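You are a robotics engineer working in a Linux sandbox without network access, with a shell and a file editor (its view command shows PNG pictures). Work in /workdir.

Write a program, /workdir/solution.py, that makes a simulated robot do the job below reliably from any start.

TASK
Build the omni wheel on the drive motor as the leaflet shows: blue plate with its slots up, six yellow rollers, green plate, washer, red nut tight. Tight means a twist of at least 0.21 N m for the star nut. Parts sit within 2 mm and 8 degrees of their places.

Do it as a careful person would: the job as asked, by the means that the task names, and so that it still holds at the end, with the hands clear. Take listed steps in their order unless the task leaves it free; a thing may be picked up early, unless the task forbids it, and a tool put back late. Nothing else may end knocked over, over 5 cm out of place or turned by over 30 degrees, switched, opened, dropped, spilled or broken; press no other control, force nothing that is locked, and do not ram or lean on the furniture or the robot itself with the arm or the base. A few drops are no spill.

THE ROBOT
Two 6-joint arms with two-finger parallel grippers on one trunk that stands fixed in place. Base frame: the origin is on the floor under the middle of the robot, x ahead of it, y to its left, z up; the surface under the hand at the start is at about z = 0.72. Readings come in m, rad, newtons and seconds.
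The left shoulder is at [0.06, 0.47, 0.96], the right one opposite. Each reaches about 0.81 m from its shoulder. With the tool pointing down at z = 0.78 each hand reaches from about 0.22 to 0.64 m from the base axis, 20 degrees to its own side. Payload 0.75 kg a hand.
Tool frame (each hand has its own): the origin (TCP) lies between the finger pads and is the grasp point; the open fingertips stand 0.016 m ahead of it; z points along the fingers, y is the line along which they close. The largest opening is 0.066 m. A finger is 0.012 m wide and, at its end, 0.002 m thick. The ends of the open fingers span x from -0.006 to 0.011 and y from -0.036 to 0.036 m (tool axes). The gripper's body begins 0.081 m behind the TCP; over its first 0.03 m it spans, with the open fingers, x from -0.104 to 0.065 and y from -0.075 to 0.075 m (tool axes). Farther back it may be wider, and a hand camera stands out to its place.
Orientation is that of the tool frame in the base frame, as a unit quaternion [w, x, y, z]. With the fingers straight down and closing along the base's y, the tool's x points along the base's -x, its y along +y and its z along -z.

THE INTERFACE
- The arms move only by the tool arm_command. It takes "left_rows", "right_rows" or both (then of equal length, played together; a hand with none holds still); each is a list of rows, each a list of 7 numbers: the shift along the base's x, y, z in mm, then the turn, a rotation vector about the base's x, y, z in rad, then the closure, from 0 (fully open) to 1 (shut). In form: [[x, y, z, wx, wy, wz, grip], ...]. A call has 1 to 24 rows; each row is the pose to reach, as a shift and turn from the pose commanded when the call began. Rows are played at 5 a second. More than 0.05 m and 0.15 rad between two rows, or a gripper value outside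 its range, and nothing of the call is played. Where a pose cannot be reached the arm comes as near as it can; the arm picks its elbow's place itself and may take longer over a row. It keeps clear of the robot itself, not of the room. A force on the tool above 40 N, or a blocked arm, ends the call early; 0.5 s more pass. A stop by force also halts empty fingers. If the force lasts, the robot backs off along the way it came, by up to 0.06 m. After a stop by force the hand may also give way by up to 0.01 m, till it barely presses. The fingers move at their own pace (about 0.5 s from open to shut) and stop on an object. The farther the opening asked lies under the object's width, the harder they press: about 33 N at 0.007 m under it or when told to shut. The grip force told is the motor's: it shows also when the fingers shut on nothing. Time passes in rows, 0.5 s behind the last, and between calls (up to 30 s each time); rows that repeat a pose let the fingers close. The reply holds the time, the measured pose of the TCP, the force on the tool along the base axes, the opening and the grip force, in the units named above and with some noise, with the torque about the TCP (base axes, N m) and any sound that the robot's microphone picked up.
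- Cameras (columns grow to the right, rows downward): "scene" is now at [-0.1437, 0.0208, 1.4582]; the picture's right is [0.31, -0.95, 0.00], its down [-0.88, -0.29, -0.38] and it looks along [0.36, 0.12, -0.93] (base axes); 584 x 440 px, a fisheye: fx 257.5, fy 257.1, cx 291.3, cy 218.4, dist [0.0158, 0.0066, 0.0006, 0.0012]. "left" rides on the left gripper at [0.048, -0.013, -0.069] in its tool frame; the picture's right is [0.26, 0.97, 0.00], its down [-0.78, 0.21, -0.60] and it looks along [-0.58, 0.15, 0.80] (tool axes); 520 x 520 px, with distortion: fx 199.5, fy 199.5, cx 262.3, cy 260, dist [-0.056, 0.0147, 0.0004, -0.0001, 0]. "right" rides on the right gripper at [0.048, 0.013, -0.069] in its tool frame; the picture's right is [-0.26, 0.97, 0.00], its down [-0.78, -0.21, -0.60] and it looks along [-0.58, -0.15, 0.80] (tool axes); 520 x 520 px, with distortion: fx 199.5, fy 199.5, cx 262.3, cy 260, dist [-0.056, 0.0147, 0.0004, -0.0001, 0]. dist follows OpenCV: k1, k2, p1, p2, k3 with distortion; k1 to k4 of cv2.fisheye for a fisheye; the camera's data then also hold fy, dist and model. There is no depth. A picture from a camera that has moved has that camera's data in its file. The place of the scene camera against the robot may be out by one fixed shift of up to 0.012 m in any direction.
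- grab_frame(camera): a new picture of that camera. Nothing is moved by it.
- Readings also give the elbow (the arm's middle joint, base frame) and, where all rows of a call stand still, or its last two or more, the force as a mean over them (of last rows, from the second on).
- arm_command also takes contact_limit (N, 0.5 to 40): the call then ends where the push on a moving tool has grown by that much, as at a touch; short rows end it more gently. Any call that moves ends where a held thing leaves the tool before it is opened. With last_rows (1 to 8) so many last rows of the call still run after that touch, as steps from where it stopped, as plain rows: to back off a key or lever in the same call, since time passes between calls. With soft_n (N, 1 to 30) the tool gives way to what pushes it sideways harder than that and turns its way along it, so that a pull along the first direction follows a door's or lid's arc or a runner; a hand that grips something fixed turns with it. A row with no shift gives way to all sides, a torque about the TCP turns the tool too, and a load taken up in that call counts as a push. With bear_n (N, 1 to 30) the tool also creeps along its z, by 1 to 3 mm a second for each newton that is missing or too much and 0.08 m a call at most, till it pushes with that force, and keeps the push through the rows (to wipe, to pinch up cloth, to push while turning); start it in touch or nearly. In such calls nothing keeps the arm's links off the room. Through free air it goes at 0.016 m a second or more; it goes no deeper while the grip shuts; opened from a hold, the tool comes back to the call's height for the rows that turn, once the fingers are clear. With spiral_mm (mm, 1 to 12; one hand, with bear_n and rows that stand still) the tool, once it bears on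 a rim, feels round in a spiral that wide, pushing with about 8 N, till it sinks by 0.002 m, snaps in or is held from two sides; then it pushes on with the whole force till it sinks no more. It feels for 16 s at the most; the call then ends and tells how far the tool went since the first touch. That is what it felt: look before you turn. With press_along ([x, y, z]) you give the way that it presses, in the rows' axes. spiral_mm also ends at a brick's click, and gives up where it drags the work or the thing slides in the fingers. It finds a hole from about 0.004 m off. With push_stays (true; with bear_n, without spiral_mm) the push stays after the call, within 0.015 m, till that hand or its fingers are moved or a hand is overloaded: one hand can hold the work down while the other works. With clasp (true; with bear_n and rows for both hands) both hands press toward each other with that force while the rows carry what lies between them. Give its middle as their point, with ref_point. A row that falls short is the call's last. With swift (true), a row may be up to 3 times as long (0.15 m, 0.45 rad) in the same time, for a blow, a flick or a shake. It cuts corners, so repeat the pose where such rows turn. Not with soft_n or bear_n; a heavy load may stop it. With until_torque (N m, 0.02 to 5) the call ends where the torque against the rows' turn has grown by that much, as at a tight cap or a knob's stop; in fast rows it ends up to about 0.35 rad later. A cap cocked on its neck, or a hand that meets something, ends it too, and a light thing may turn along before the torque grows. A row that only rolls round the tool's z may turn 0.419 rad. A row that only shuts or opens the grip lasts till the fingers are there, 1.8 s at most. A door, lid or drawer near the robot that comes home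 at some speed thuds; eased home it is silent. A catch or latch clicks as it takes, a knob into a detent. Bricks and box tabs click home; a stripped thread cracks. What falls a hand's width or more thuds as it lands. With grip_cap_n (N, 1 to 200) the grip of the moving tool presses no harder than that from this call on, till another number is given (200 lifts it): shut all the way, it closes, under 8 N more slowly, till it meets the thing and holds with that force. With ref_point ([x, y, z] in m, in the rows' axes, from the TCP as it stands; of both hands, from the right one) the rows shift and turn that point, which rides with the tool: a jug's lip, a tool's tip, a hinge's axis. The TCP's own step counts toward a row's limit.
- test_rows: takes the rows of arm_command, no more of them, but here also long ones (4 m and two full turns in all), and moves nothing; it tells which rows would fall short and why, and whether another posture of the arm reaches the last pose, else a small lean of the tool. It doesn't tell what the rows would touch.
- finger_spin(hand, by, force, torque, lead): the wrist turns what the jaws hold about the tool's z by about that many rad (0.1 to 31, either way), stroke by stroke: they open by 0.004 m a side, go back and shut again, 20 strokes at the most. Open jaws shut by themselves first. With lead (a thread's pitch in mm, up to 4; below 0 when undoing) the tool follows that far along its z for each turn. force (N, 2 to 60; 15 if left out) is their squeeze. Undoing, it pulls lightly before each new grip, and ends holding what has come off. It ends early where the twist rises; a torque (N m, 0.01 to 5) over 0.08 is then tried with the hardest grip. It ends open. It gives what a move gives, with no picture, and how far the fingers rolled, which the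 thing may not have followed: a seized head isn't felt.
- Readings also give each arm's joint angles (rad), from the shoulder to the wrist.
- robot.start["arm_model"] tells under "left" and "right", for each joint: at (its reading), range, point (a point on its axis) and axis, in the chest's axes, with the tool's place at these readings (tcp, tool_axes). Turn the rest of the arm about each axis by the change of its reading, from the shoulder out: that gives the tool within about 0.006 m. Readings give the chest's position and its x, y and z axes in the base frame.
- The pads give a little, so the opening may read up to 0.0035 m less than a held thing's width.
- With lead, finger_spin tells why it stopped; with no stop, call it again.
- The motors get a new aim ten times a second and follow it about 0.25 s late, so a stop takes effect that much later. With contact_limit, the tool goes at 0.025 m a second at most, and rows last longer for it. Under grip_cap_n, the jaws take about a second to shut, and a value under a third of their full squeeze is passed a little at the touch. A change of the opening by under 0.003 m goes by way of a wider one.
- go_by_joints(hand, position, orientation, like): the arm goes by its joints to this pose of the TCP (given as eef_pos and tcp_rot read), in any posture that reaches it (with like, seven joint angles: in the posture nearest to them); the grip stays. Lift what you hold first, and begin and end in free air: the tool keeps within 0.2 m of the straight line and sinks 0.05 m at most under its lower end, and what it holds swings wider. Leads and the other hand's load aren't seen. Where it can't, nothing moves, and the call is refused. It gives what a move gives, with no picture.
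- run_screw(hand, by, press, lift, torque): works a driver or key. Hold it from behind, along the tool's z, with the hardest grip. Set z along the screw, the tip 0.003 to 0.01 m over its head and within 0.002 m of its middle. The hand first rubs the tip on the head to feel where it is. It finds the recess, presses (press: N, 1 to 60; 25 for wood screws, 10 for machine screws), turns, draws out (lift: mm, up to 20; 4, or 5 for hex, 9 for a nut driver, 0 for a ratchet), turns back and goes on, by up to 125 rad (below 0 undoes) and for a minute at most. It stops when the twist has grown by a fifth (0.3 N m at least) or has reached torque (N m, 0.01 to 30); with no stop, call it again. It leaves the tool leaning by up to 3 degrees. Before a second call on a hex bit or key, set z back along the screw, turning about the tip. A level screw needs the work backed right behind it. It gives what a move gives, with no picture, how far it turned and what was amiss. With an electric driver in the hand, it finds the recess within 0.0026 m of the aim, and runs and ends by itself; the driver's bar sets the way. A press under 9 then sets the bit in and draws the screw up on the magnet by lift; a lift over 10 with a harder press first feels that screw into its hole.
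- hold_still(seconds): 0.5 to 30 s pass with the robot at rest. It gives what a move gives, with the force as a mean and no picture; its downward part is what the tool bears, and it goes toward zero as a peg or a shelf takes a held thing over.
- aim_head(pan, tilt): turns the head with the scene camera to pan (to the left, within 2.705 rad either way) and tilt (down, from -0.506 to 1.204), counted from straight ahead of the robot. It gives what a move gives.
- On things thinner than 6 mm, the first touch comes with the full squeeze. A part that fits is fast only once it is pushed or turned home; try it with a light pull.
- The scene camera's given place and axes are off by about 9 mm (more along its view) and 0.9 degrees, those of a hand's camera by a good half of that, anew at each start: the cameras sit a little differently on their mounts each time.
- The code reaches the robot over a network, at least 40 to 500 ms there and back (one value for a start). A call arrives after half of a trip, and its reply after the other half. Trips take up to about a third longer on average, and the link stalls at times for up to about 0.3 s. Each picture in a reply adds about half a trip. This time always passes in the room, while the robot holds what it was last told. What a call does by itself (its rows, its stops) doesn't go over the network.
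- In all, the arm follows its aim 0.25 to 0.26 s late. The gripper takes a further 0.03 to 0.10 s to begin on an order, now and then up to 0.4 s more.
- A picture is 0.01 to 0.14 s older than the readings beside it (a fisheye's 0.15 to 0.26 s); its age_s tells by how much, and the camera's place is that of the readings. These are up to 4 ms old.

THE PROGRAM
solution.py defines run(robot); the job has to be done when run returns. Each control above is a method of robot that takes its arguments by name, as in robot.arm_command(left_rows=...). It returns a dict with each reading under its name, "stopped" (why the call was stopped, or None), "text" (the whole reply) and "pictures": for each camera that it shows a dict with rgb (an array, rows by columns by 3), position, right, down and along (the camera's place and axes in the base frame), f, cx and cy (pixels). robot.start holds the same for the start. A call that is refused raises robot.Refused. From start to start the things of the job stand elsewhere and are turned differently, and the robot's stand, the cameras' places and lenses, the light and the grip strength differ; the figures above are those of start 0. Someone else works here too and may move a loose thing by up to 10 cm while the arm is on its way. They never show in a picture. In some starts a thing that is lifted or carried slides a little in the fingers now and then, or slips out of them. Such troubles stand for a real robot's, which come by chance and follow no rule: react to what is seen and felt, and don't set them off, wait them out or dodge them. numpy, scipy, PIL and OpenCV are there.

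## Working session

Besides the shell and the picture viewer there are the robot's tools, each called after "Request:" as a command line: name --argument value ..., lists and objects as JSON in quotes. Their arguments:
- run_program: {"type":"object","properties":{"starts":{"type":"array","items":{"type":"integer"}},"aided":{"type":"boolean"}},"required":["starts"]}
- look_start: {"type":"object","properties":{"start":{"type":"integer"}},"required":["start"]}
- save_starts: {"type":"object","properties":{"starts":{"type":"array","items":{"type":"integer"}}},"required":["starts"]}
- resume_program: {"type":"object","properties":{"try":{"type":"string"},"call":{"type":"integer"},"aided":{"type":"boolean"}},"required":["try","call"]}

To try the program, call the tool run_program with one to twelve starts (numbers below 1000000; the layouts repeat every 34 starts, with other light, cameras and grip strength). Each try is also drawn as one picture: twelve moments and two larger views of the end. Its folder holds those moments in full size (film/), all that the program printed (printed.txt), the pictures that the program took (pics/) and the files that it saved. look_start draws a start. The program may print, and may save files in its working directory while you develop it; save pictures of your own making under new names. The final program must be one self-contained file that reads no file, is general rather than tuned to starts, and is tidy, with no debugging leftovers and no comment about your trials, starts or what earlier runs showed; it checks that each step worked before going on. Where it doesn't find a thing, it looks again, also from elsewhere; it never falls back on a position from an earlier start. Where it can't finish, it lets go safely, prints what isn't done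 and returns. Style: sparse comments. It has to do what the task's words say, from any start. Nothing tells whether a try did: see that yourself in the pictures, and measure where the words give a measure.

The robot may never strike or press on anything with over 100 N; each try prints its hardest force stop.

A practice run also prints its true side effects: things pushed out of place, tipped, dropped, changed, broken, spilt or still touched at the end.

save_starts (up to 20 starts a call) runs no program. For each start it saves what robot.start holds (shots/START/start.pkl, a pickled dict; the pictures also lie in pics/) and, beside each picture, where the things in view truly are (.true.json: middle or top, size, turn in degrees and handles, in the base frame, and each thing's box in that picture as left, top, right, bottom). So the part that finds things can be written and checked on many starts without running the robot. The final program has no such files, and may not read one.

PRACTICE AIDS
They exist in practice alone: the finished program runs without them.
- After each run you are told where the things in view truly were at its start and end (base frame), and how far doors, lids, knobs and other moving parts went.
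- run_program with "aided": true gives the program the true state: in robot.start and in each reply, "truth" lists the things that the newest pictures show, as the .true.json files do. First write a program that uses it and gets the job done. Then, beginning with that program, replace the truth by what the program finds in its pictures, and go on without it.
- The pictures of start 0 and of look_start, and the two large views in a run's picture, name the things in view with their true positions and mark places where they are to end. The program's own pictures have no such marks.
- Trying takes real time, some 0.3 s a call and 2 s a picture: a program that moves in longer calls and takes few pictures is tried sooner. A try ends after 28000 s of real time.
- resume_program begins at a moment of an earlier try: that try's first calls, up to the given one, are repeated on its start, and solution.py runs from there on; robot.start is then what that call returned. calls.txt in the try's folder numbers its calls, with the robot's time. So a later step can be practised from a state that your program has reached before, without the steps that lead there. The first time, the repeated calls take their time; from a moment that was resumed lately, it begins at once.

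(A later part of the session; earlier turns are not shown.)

View /workdir/tmp/m0.png

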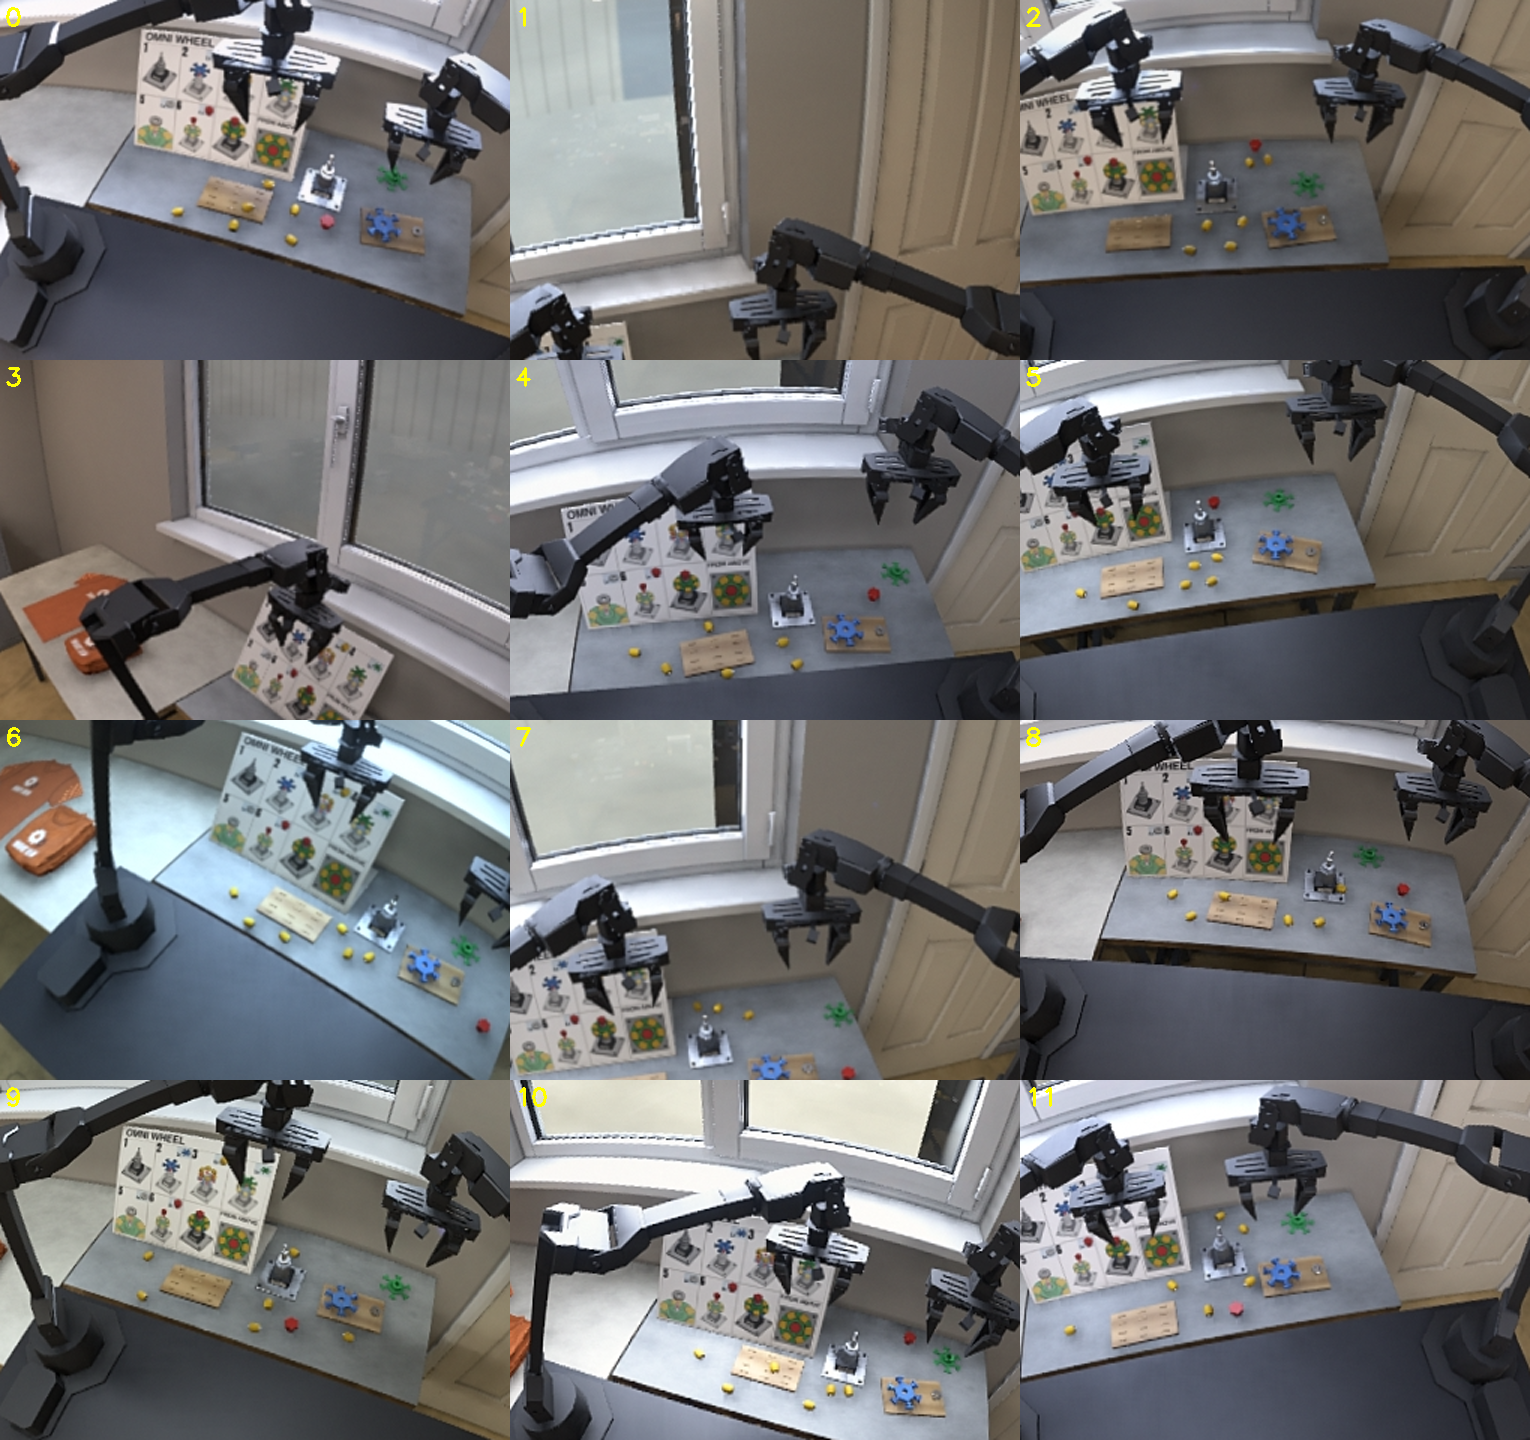

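```bash
cd /workdir; cat > solution.py <<'E'
import numpy as np, pickle
from scipy.spatial.transform import Rotation as Ro
DOWN=np.diag([-1.,1,-1])
def q2R(q): return Ro.from_quat([q[1],q[2],q[3],q[0]]).as_matrix()
def rot(v): return Ro.from_rotvec(v).as_matrix()
def run(robot):
    s=robot.start
    cmd={h:[np.array(s[h+'_eef_pos']),q2R(s[h+'_tcp_rot']),0.] for h in('left','right')}
    log=[]
    def move(h,p,R,g=None,**k):
        p0,R0,g0=cmd[h]; g=g0 if g is None else g
        d=np.array(p)-p0; w=Ro.from_matrix(R@R0.T).as_rotvec()
        n=int(max(np.linalg.norm(d)/0.035,np.linalg.norm(w)/0.13,1)+1)
        rows=[list(d*1000*(i+1)/n)+list(w*(i+1)/n)+[g] for i in range(n)]
        r=robot.arm_command(**{h+'_rows':rows},**k)
        cmd[h]=[np.array(p),R,g]
        print('MOVE',h,np.round(p,4),list(r['pictures'].keys()));print(r['text'])
        return r
    def shot(c):
        r=robot.grab_frame(camera=c); log.append(r); print('SHOT',list(r.keys()),r['text'][:300]); return r
    print([m for m in dir(robot) if not m.startswith('_')])
    move('left',[0.36,0.28,0.93],rot([0,-0.45,0])@DOWN); shot('left')
    move('left',[0.40,0.38,0.92],rot([0,-0.45,0])@DOWN); shot('left')
    move('left',[0.40,0.20,0.92],rot([0,-0.45,0])@DOWN); shot('left')
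    move('left',[0.37,0.20,0.83],rot([0,-0.45,0])@DOWN); shot('left')
    move('left',[0.37,0.36,0.83],rot([0,-0.45,0])@DOWN); shot('left')
    move('left',[0.30,0.22,0.80],DOWN); shot('left')
    move('left',[0.30,0.30,0.98],DOWN)
    move('right',[0.44,0.0,0.90],DOWN); shot('right')
    move('right',[0.38,0.0,0.80],DOWN); shot('right')
    move('right',[0.38,-0.14,0.80],DOWN); shot('right')
    move('right',[0.39,-0.14,0.775],DOWN); shot('right')
    move('right',[0.40,-0.22,0.77],DOWN); shot('right')
    move('right',[0.54,-0.15,0.77],DOWN); shot('right')
    move('right',[0.35,-0.014,0.80],DOWN); shot('right')
    move('right',[0.35,-0.014,0.77],DOWN); shot('right')
    pickle.dump(log,open('log.pkl','wb'))
E
```

```text
(no output)
```

Request:
run_program --starts '[0]' --aided true

```text
start 0: the program ran to its end; ended at 26 s after 29 calls; force stops 0; side effects: none; picture: runs/003_start0/film.png
truly, at the start (base frame, m): slotted plate middle [0.392, -0.138, 0.742], turned -71.0 degrees; wheel roller middle [0.278, 0.31, 0.73], turned -59.0 degrees; wheel roller middle [0.281, 0.178, 0.73], turned 8.0 degrees; wheel roller middle [0.286, 0.049, 0.73], turned -111.0 degrees; wheel roller middle [0.364, 0.063, 0.73], turned -4.0 degrees; wheel roller middle [0.332, 0.163, 0.739], turned 120.0 degrees; wheel roller middle [0.417, 0.138, 0.73], turned 88.0 degrees; cover plate middle [0.558, -0.148, 0.728], turned 31.0 degrees; thick washer middle [0.406, -0.222, 0.741], turned -81.0 degrees; star nut middle [0.355, -0.014, 0.732], turned 143.0 degrees; plate holder middle [0.397, -0.167, 0.731], turned -81.0 degrees; roller holder middle [0.355, 0.2, 0.726], turned -90.0 degrees; wheel leaflet middle [0.543, 0.301, 0.853], turned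 -90.0 degrees
truly, at the end (base frame, m): slotted plate middle [0.392, -0.138, 0.742], turned -71.0 degrees; wheel roller middle [0.278, 0.31, 0.73], turned -59.0 degrees; wheel roller middle [0.281, 0.178, 0.73], turned 8.0 degrees; wheel roller middle [0.286, 0.049, 0.73], turned -111.0 degrees; wheel roller middle [0.364, 0.063, 0.73], turned -4.0 degrees; wheel roller middle [0.332, 0.163, 0.739], turned 120.0 degrees; cover plate middle [0.558, -0.148, 0.728], turned 31.0 degrees; thick washer middle [0.406, -0.222, 0.741], turned -81.0 degrees; star nut middle [0.355, -0.014, 0.732], turned 143.0 degrees; plate holder middle [0.397, -0.167, 0.731], turned -81.0 degrees; roller holder middle [0.355, 0.2, 0.726], turned -90.0 degrees; wheel leaflet middle [0.543, 0.301, 0.853], turned -90.0 degrees
left_joint angles: [0.611, -0.182, 0.0, 2.042, 0.017, 1.288, 0.604]
left_elbow: [0.0639, 0.4695, 1.2639]
right_eef_pos: [0.5193, -0.163, 0.7793]
right_tcp_rot: [-0.004, -0.001, 1.0, 0.0]
right_wrist_force: [-7.7, -3.5, 1.3]
right_ft_torque: [-0.01, 0.02, -0.02]
right_opening: 0.0658
right_grip_force: 0.0
right_joint angles: [0.588, 0.929, 0.0, 1.03, 0.003, 1.19, 0.583]
right_elbow: [0.2905, -0.3177, 1.0906]
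right joints allow a turn about the tool's z of: [2.443, -3.491]
chest position: [-0.0001, 0.0, 0.96]
chest axes: [[1.0, 0.0, 0.0], [0.0, 1.0, 0.0], [0.0, 0.0, 1.0]]
head pan, tilt: [0.318, 1.182]
SHOT ['stopped', 'text', 'taken', 'truth', 'pictures'] taken
MOVE right [ 0.35  -0.014  0.8  ] []
clock: 24.7
left_eef_pos: [0.2967, 0.3007, 0.9806]
left_tcp_rot: [-0.007, 0.001, 1.0, -0.005]
left_wrist_force: [0.4, -0.5, -1.6]
left_ft_torque: [-0.02, -0.03, 0.03]
left_opening: 0.0659
left_grip_force: 0.1
left_joint angles: [0.611, -0.182, 0.0, 2.042, 0.017, 1.288, 0.604]
left_elbow: [0.0611, 0.4675, 1.2657]
right_eef_pos: [0.3345, -0.032, 0.7974]
right_tcp_rot: [-0.005, -0.003, 1.0, -0.01]
right_wrist_force: [2.7, 3.7, -2.7]
right_ft_torque: [0.08, 0.02, 0.06]
right_opening: 0.0658
right_grip_force: 0.0
right_joint angles: [1.012, 0.78, 0.0, 1.257, -0.002, 1.129, 1.005]
right_elbow: [0.1949, -0.2556, 1.1306]
right joints allow a turn about the tool's z of: [1.92, -4.014]
chest position: [-0.0001, 0.0, 0.96]
chest axes: [[1.0, 0.0, 0.0], [0.0, 1.0, 0.0], [0.0, 0.0, 1.0]]
head pan, tilt: [0.318, 1.182]
SHOT ['stopped', 'text', 'taken', 'truth', 'pictures'] taken
MOVE right [ 0.35  -0.014  0.77 ] []
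clock: 25.9
left_eef_pos: [0.2967, 0.3007, 0.9808]
left_tcp_rot: [-0.006, 0.001, 1.0, -0.005]
left_wrist_force: [0.9, -1.1, -2.4]
left_ft_torque: [-0.06, -0.04, 0.07]
left_opening: 0.0659
left_grip_force: 0.0
left_joint angles: [0.609, -0.182, 0.0, 2.042, 0.017, 1.288, 0.604]
left_elbow: [0.0611, 0.4675, 1.2657]
right_eef_pos: [0.3376, -0.0277, 0.7849]
right_tcp_rot: [0.003, -0.002, 1.0, 0.004]
right_wrist_force: [0.8, 2.0, 1.2]
right_ft_torque: [-0.03, 0.08, 0.06]
right_opening: 0.0658
right_grip_force: 0.1
right_joint angles: [1.012, 0.798, 0.0, 1.267, -0.002, 1.068, 1.007]
right_elbow: [0.1974, -0.2542, 1.1252]
right joints allow a turn about the tool's z of: [1.92, -4.014]
chest position: [-0.0001, 0.0, 0.96]
chest axes: [[1.0, 0.0, 0.0], [0.0, 1.0, 0.0], [0.0, 0.0, 1.0]]
head pan, tilt: [0.318, 1.182]
SHOT ['stopped', 'text', 'taken', 'truth', 'pictures'] taken
```

```bash
cd /workdir; ls runs runs/003_start0 runs/003_start0/*/; cat runs/003_start0/calls.txt; head -60 runs/003_start0/printed.txt; grep -A9 MOVE runs/003_start0/printed.txt | grep -E "MOVE|eef_pos"
```

```text
runs:
003_start0

runs/003_start0:
calls.txt
film
film.png
log.pkl
pics
printed.txt
solution.py

runs/003_start0/film/:
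00_0s.png
01_0s.png
02_6s.png
03_6s.png
04_13s.png
05_13s.png
06_18s.png
07_18s.png
08_25s.png
09_25s.png
10_26s.png
11_26s.png

runs/003_start0/pics/:
000_left.json
000_left.png
000_right.json
000_right.png
000_scene.json
000_scene.png
002_left.json
002_left.png
004_left.json
004_left.png
007_left.json
007_left.png
009_left.json
009_left.png
011_left.json
011_left.png
013_left.json
013_left.png
017_right.json
017_right.png
019_right.json
019_right.png
022_right.json
022_right.png
024_right.json
024_right.png
026_right.json
026_right.png
028_right.json
028_right.png
031_right.json
031_right.png
033_right.json
033_right.png
1 2.4 s arm_command
2 2.5 s grab_frame
3 4.0 s arm_command
4 4.1 s grab_frame
5 6.0 s arm_command
6 6.1 s grab_frame
7 7.4 s arm_command
8 7.5 s grab_frame
9 9.1 s arm_command
10 9.2 s grab_frame
11 10.9 s arm_command
12 11.0 s grab_frame
13 12.9 s arm_command
14 14.8 s arm_command
15 14.9 s grab_frame
16 16.4 s arm_command
17 16.5 s grab_frame
18 18.2 s arm_command
19 18.3 s grab_frame
20 19.4 s arm_command
21 19.5 s grab_frame
22 20.8 s arm_command
23 20.9 s grab_frame
24 22.5 s arm_command
25 22.6 s grab_frame
26 24.7 s arm_command
27 24.8 s grab_frame
28 25.9 s arm_command
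29 26.0 s grab_frame
['Refused', 'start']
MOVE left [0.36 0.28 0.93] []
clock: 2.4
left_eef_pos: [0.356, 0.28, 0.9306]
left_tcp_rot: [0.217, 0.007, 0.976, -0.002]
left_wrist_force: [3.4, -3.8, -0.3]
left_ft_torque: [0.03, 0.06, -0.01]
left_opening: 0.0659
left_grip_force: 0.1
left_joint angles: [0.728, -0.112, 0.0, 2.218, -0.422, 0.742, 0.986]
left_elbow: [0.0792, 0.4543, 1.2661]
right_eef_pos: [0.3328, -0.1156, 0.9957]
right_tcp_rot: [-0.008, -0.002, 1.0, -0.008]
right_wrist_force: [0.3, 2.0, 0.3]
right_ft_torque: [-0.08, 0.01, -0.02]
right_opening: 0.0658
right_grip_force: 0.0
right_joint angles: [0.915, 0.328, 0.0, 1.34, 0.003, 1.494, 0.909]
right_elbow: [0.1549, -0.3455, 1.2256]
left joints allow a turn about the tool's z of: [4.014, -1.92]
chest position: [-0.0001, 0.0, 0.96]
chest axes: [[1.0, 0.0, 0.0], [0.0, 1.0, 0.0], [0.0, 0.0, 1.0]]
head pan, tilt: [0.318, 1.182]
SHOT ['stopped', 'text', 'taken', 'truth', 'pictures'] taken
MOVE left [0.4  0.38 0.92] []
clock: 4.0
left_eef_pos: [0.3972, 0.3796, 0.9238]
left_tcp_rot: [0.22, 0.004, 0.975, -0.007]
left_wrist_force: [2.7, -1.3, 0.2]
left_ft_torque: [0.06, 0.06, 0.06]
left_opening: 0.0659
left_grip_force: 0.0
left_joint angles: [0.333, -0.152, 0.0, 2.29, -0.23, 0.59, 0.49]
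left_elbow: [0.0719, 0.4676, 1.2663]
right_eef_pos: [0.3328, -0.1156, 0.9956]
right_tcp_rot: [-0.008, -0.002, 1.0, -0.008]
right_wrist_force: [1.2, 1.7, 1.0]
right_ft_torque: [-0.09, -0.03, -0.04]
right_opening: 0.0658
right_grip_force: 0.1
right_joint angles: [0.915, 0.328, 0.0, 1.34, 0.003, 1.494, 0.909]
right_elbow: [0.1549, -0.3455, 1.2256]
left joints allow a turn about the tool's z of: [3.491, -2.443]
chest position: [-0.0001, 0.0, 0.96]
chest axes: [[1.0, 0.0, 0.0], [0.0, 1.0, 0.0], [0.0, 0.0, 1.0]]
head pan, tilt: [0.318, 1.182]
SHOT ['stopped', 'text', 'taken', 'truth', 'pictures'] taken
MOVE left [0.4  0.2  0.92] []
clock: 6.0
left_eef_pos: [0.3958, 0.2057, 0.9204]
left_tcp_rot: [0.219, 0.006, 0.976, -0.004]
left_wrist_force: [-2.8, 3.6, -0.1]
left_ft_torque: [-0.05, 0.03, -0.07]
left_opening: 0.0659
left_grip_force: 0.0
left_joint angles: [0.81, 0.143, 0.0, 1.943, -0.442, 0.785, 1.07]
left_elbow: [0.1277, 0.3954, 1.2463]
right_eef_pos: [0.3328, -0.1157, 0.9955]
right_tcp_rot: [-0.008, -0.002, 1.0, -0.008]
right_wrist_force: [0.9, 1.4, 0.1]
MOVE left [0.36 0.28 0.93] []
left_eef_pos: [0.356, 0.28, 0.9306]
MOVE left [0.4  0.38 0.92] []
left_eef_pos: [0.3972, 0.3796, 0.9238]
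MOVE left [0.4  0.2  0.92] []
left_eef_pos: [0.3958, 0.2057, 0.9204]
MOVE left [0.37 0.2  0.83] []
left_eef_pos: [0.3689, 0.2037, 0.8373]
MOVE left [0.37 0.36 0.83] []
left_eef_pos: [0.3672, 0.3603, 0.8324]
MOVE left [0.3  0.22 0.8 ] []
left_eef_pos: [0.2964, 0.2261, 0.8044]
MOVE left [0.3  0.3  0.98] []
left_eef_pos: [0.2955, 0.301, 0.9778]
MOVE right [0.44 0.   0.9 ] []
left_eef_pos: [0.2957, 0.3012, 0.9788]
MOVE right [0.38 0.   0.8 ] []
left_eef_pos: [0.2957, 0.3012, 0.9793]
MOVE right [ 0.38 -0.14  0.8 ] []
left_eef_pos: [0.296, 0.3009, 0.9794]
MOVE right [ 0.39  -0.14   0.775] []
left_eef_pos: [0.2961, 0.3008, 0.9797]
MOVE right [ 0.4  -0.22  0.77] []
left_eef_pos: [0.2963, 0.3008, 0.9799]
MOVE right [ 0.54 -0.15  0.77] []
left_eef_pos: [0.2965, 0.3008, 0.9803]
MOVE right [ 0.35  -0.014  0.8  ] []
left_eef_pos: [0.2967, 0.3007, 0.9806]
MOVE right [ 0.35  -0.014  0.77 ] []
left_eef_pos: [0.2967, 0.3007, 0.9808]
```

View /workdir/runs/003_start0/film.png

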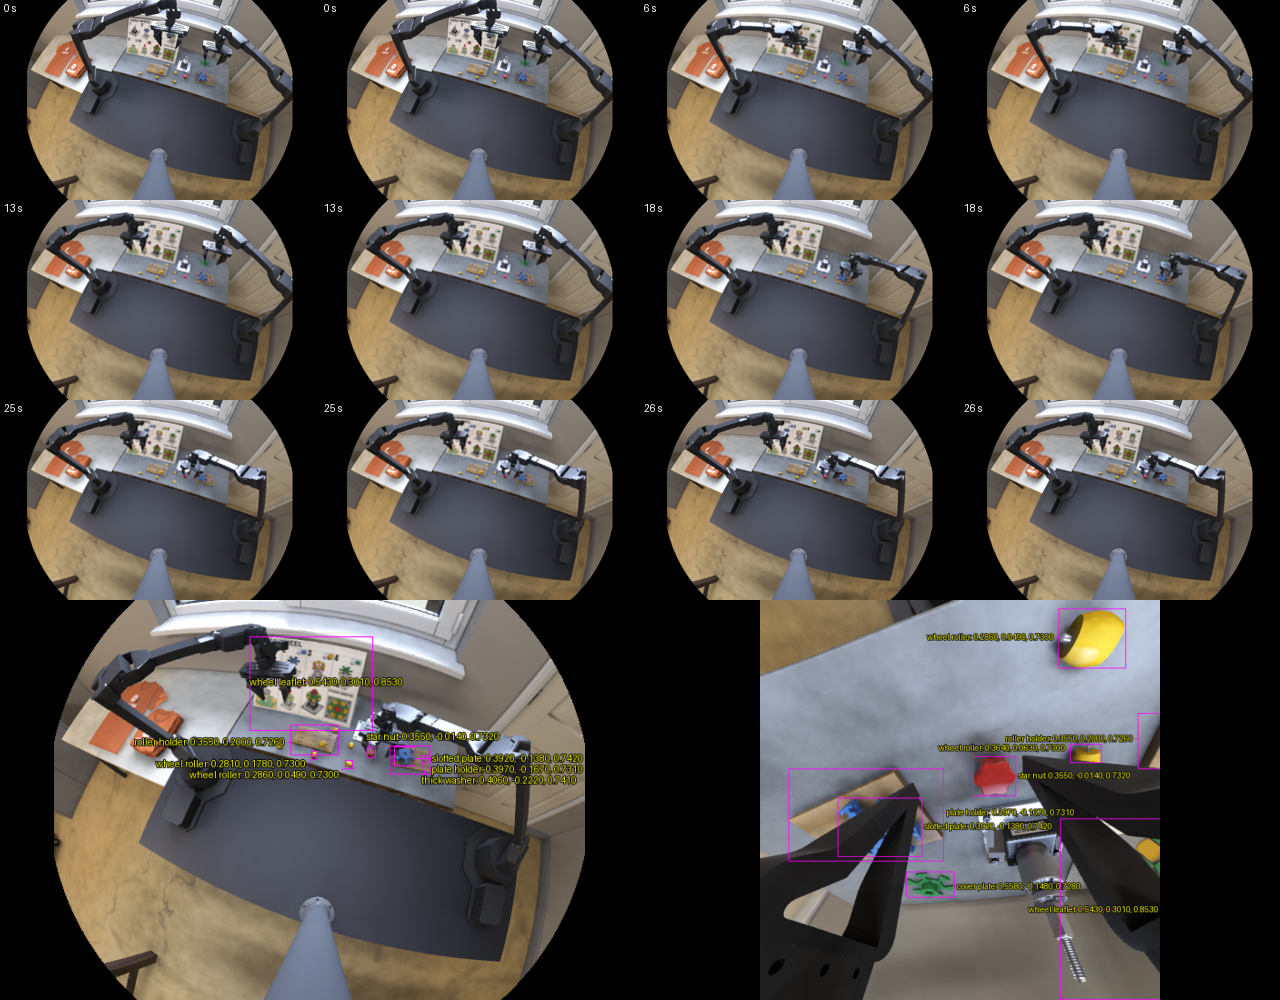

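```bash
cd /workdir; cat > tmp/mont.py <<'E'
import cv2,numpy as np,sys
out=sys.argv[1]; cols=int(sys.argv[2]); sc=float(sys.argv[3]); fs=sys.argv[4:]
ims=[]
for f in fs:
    im=cv2.imread(f)
    im=cv2.resize(im,None,fx=sc,fy=sc,interpolation=cv2.INTER_CUBIC if sc>1 else cv2.INTER_AREA)
    cv2.putText(im,f.split('/')[-1][:-4],(5,18),0,0.55,(0,255,255),1)
    ims.append(im)
H=max(i.shape[0] for i in ims);W=max(i.shape[1] for i in ims)
ims=[cv2.copyMakeBorder(i,0,H-i.shape[0],0,W-i.shape[1],0) for i in ims]
while len(ims)%cols: ims.append(ims[0]*0)
cv2.imwrite(out,np.vstack([np.hstack(ims[i:i+cols]) for i in range(0,len(ims),cols)]))
E
P=runs/003_start0/pics; python3 tmp/mont.py tmp/a.png 3 1.0 $P/002_left.png $P/004_left.png $P/007_left.png $P/009_left.png $P/011_left.png $P/013_left.png;  python3 tmp/mont.py tmp/b.png 3 1.0 $P/0{17,19,22,24,26,28,31,33}_right.png; grep -E "MOVE right|right_eef_pos|right_tcp" runs/003_start0/printed.txt | tail -24
```

```text
MOVE right [0.44 0.   0.9 ] []
right_eef_pos: [0.4248, -0.0118, 0.9055]
right_tcp_rot: [-0.004, 0.0, 1.0, -0.004]
MOVE right [0.38 0.   0.8 ] []
right_eef_pos: [0.3669, -0.0176, 0.7979]
right_tcp_rot: [-0.006, 0.0, 1.0, -0.01]
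MOVE right [ 0.38 -0.14  0.8 ] []
right_eef_pos: [0.3658, -0.153, 0.8059]
right_tcp_rot: [-0.004, 0.001, 1.0, -0.004]
MOVE right [ 0.39  -0.14   0.775] []
right_eef_pos: [0.3719, -0.1556, 0.7881]
right_tcp_rot: [-0.001, -0.001, 1.0, -0.002]
MOVE right [ 0.4  -0.22  0.77] []
right_eef_pos: [0.3838, -0.2328, 0.7779]
right_tcp_rot: [-0.004, 0.0, 1.0, -0.002]
MOVE right [ 0.54 -0.15  0.77] []
right_eef_pos: [0.5193, -0.163, 0.7793]
right_tcp_rot: [-0.004, -0.001, 1.0, 0.0]
MOVE right [ 0.35  -0.014  0.8  ] []
right_eef_pos: [0.3345, -0.032, 0.7974]
right_tcp_rot: [-0.005, -0.003, 1.0, -0.01]
MOVE right [ 0.35  -0.014  0.77 ] []
right_eef_pos: [0.3376, -0.0277, 0.7849]
right_tcp_rot: [0.003, -0.002, 1.0, 0.004]
```

View /workdir/tmp/a.png

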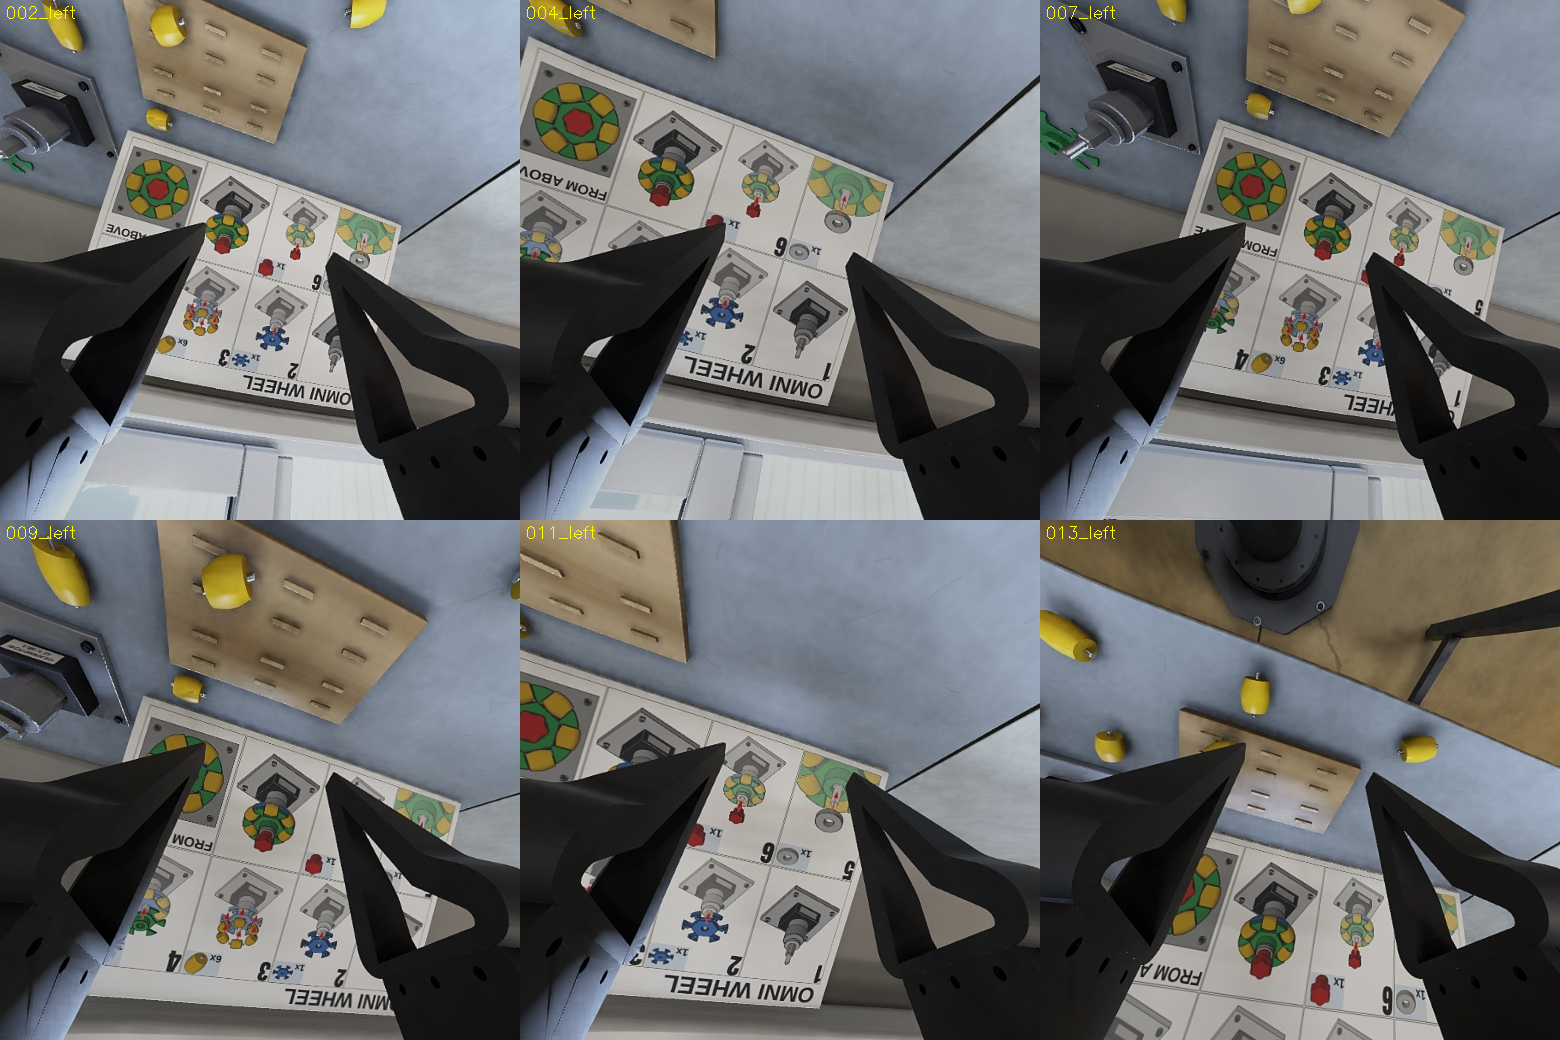

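View /workdir/tmp/b.png

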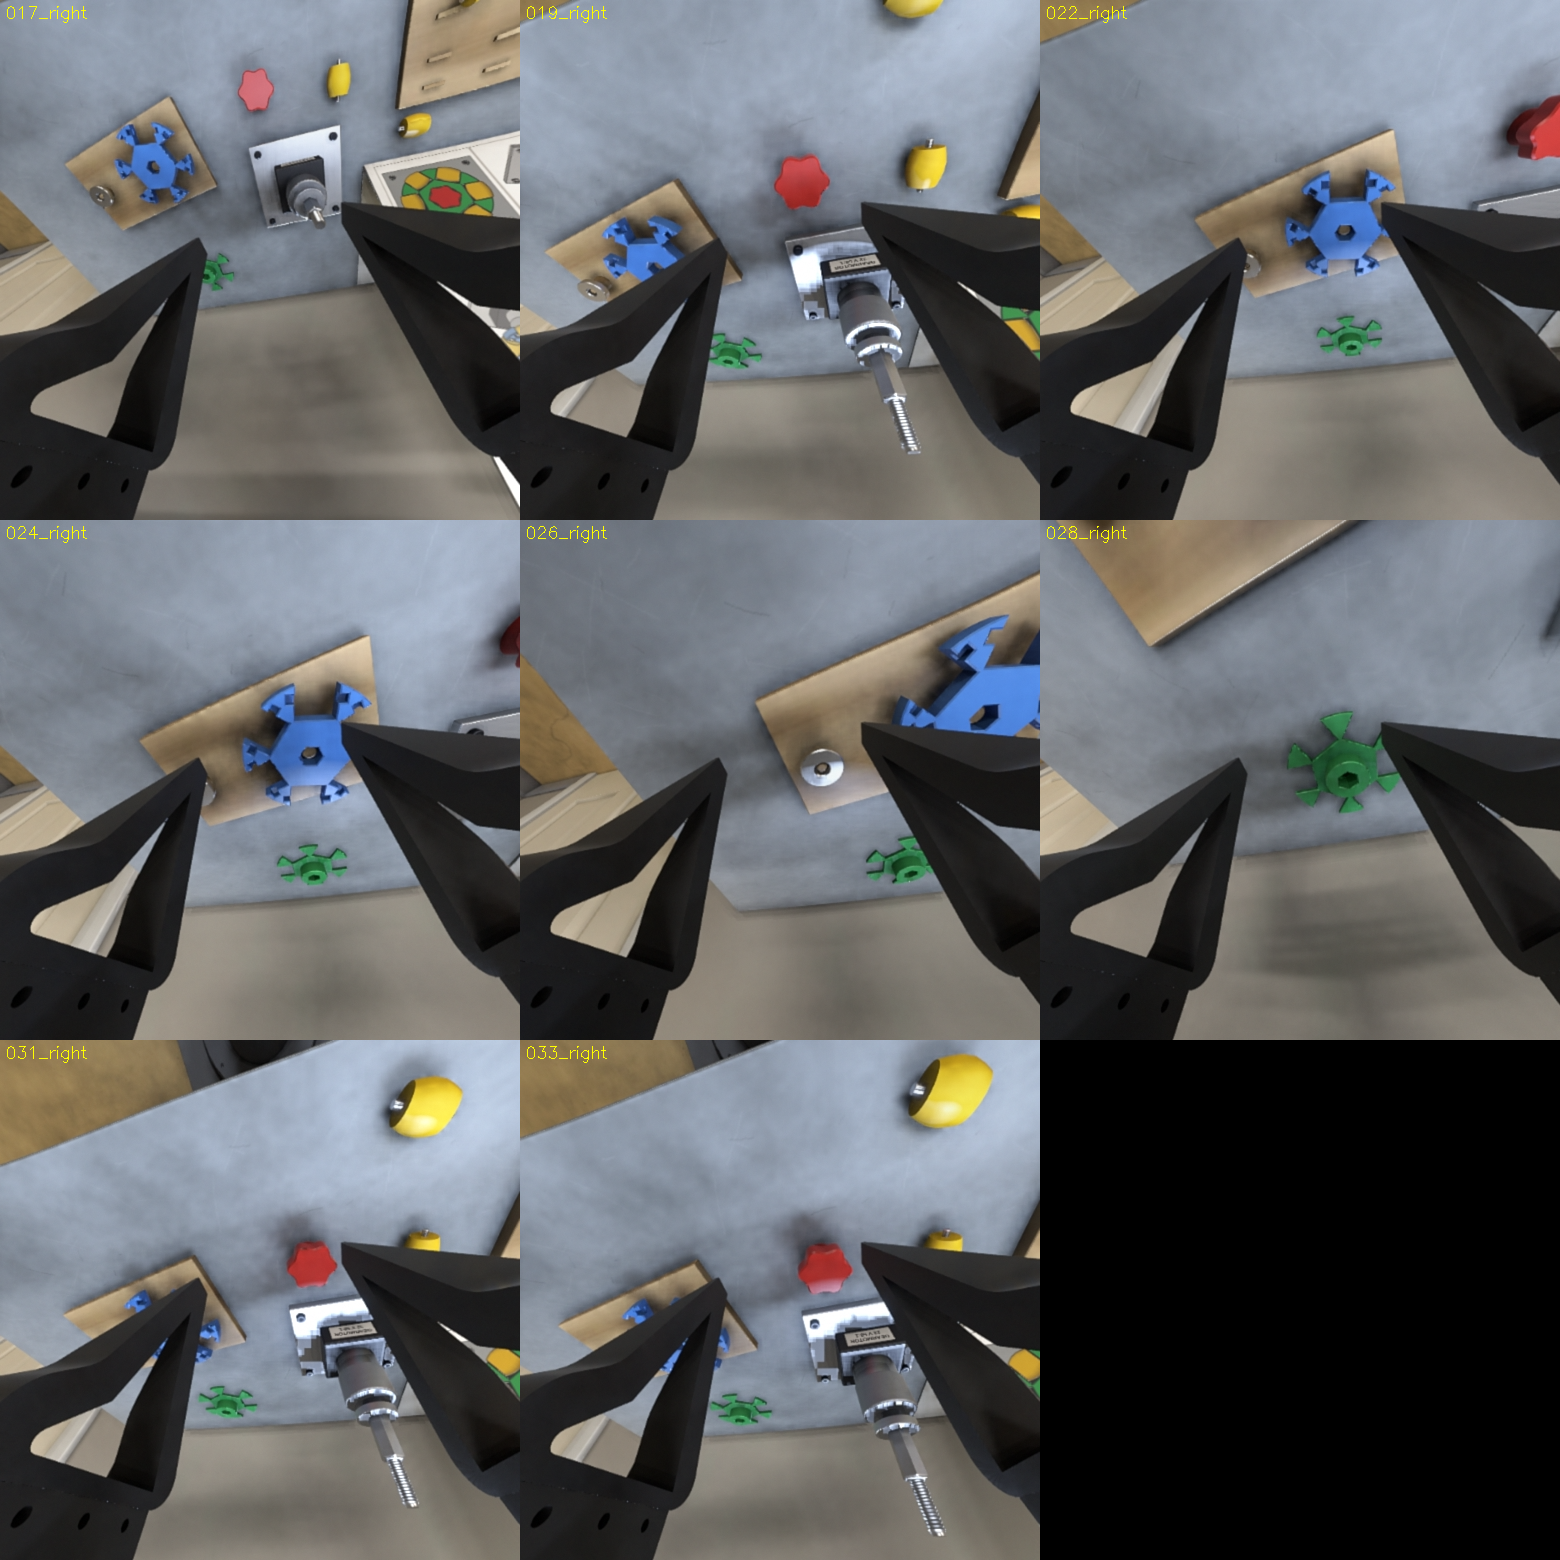

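```bash
cd /workdir; cat > tmp/crop.py <<'E'
import cv2,numpy as np,sys
# crop.py out cols size  file:x:y:r ...
out=sys.argv[1]; cols=int(sys.argv[2]); size=int(sys.argv[3]); ims=[]
for a in sys.argv[4:]:
    p=a.split(':'); f=p[0]; x,y,r=map(int,p[1:4])
    im=cv2.imread(f); im=cv2.copyMakeBorder(im,300,300,300,300,0)
    c=im[y+300-r:y+300+r,x+300-r:x+300+r]
    c=cv2.resize(c,(size,size),interpolation=cv2.INTER_CUBIC)
    if len(p)>4: c=c[::-1,::-1].copy()
    cv2.putText(c,f.split('/')[-1][:-4],(5,18),0,0.55,(0,255,255),1)
    ims.append(c)
while len(ims)%cols: ims.append(ims[0]*0)
cv2.imwrite(out,np.vstack([np.hstack(ims[i:i+cols]) for i in range(0,len(ims),cols)]))
E
P=runs/003_start0/pics; python3 tmp/crop.py tmp/a.png 3 520 $P/024_right.png:305:225:75 $P/026_right.png:450:170:85 $P/028_right.png:305:240:65 $P/026_right.png:302:246:35 $P/019_right.png:360:340:120 $P/033_right.png:435:50:55 $P/009_left.png:245:400:70:f $P/009_left.png:270:290:70:f $P/011_left.png:290:270:70:f
```

```text
(no output)
```

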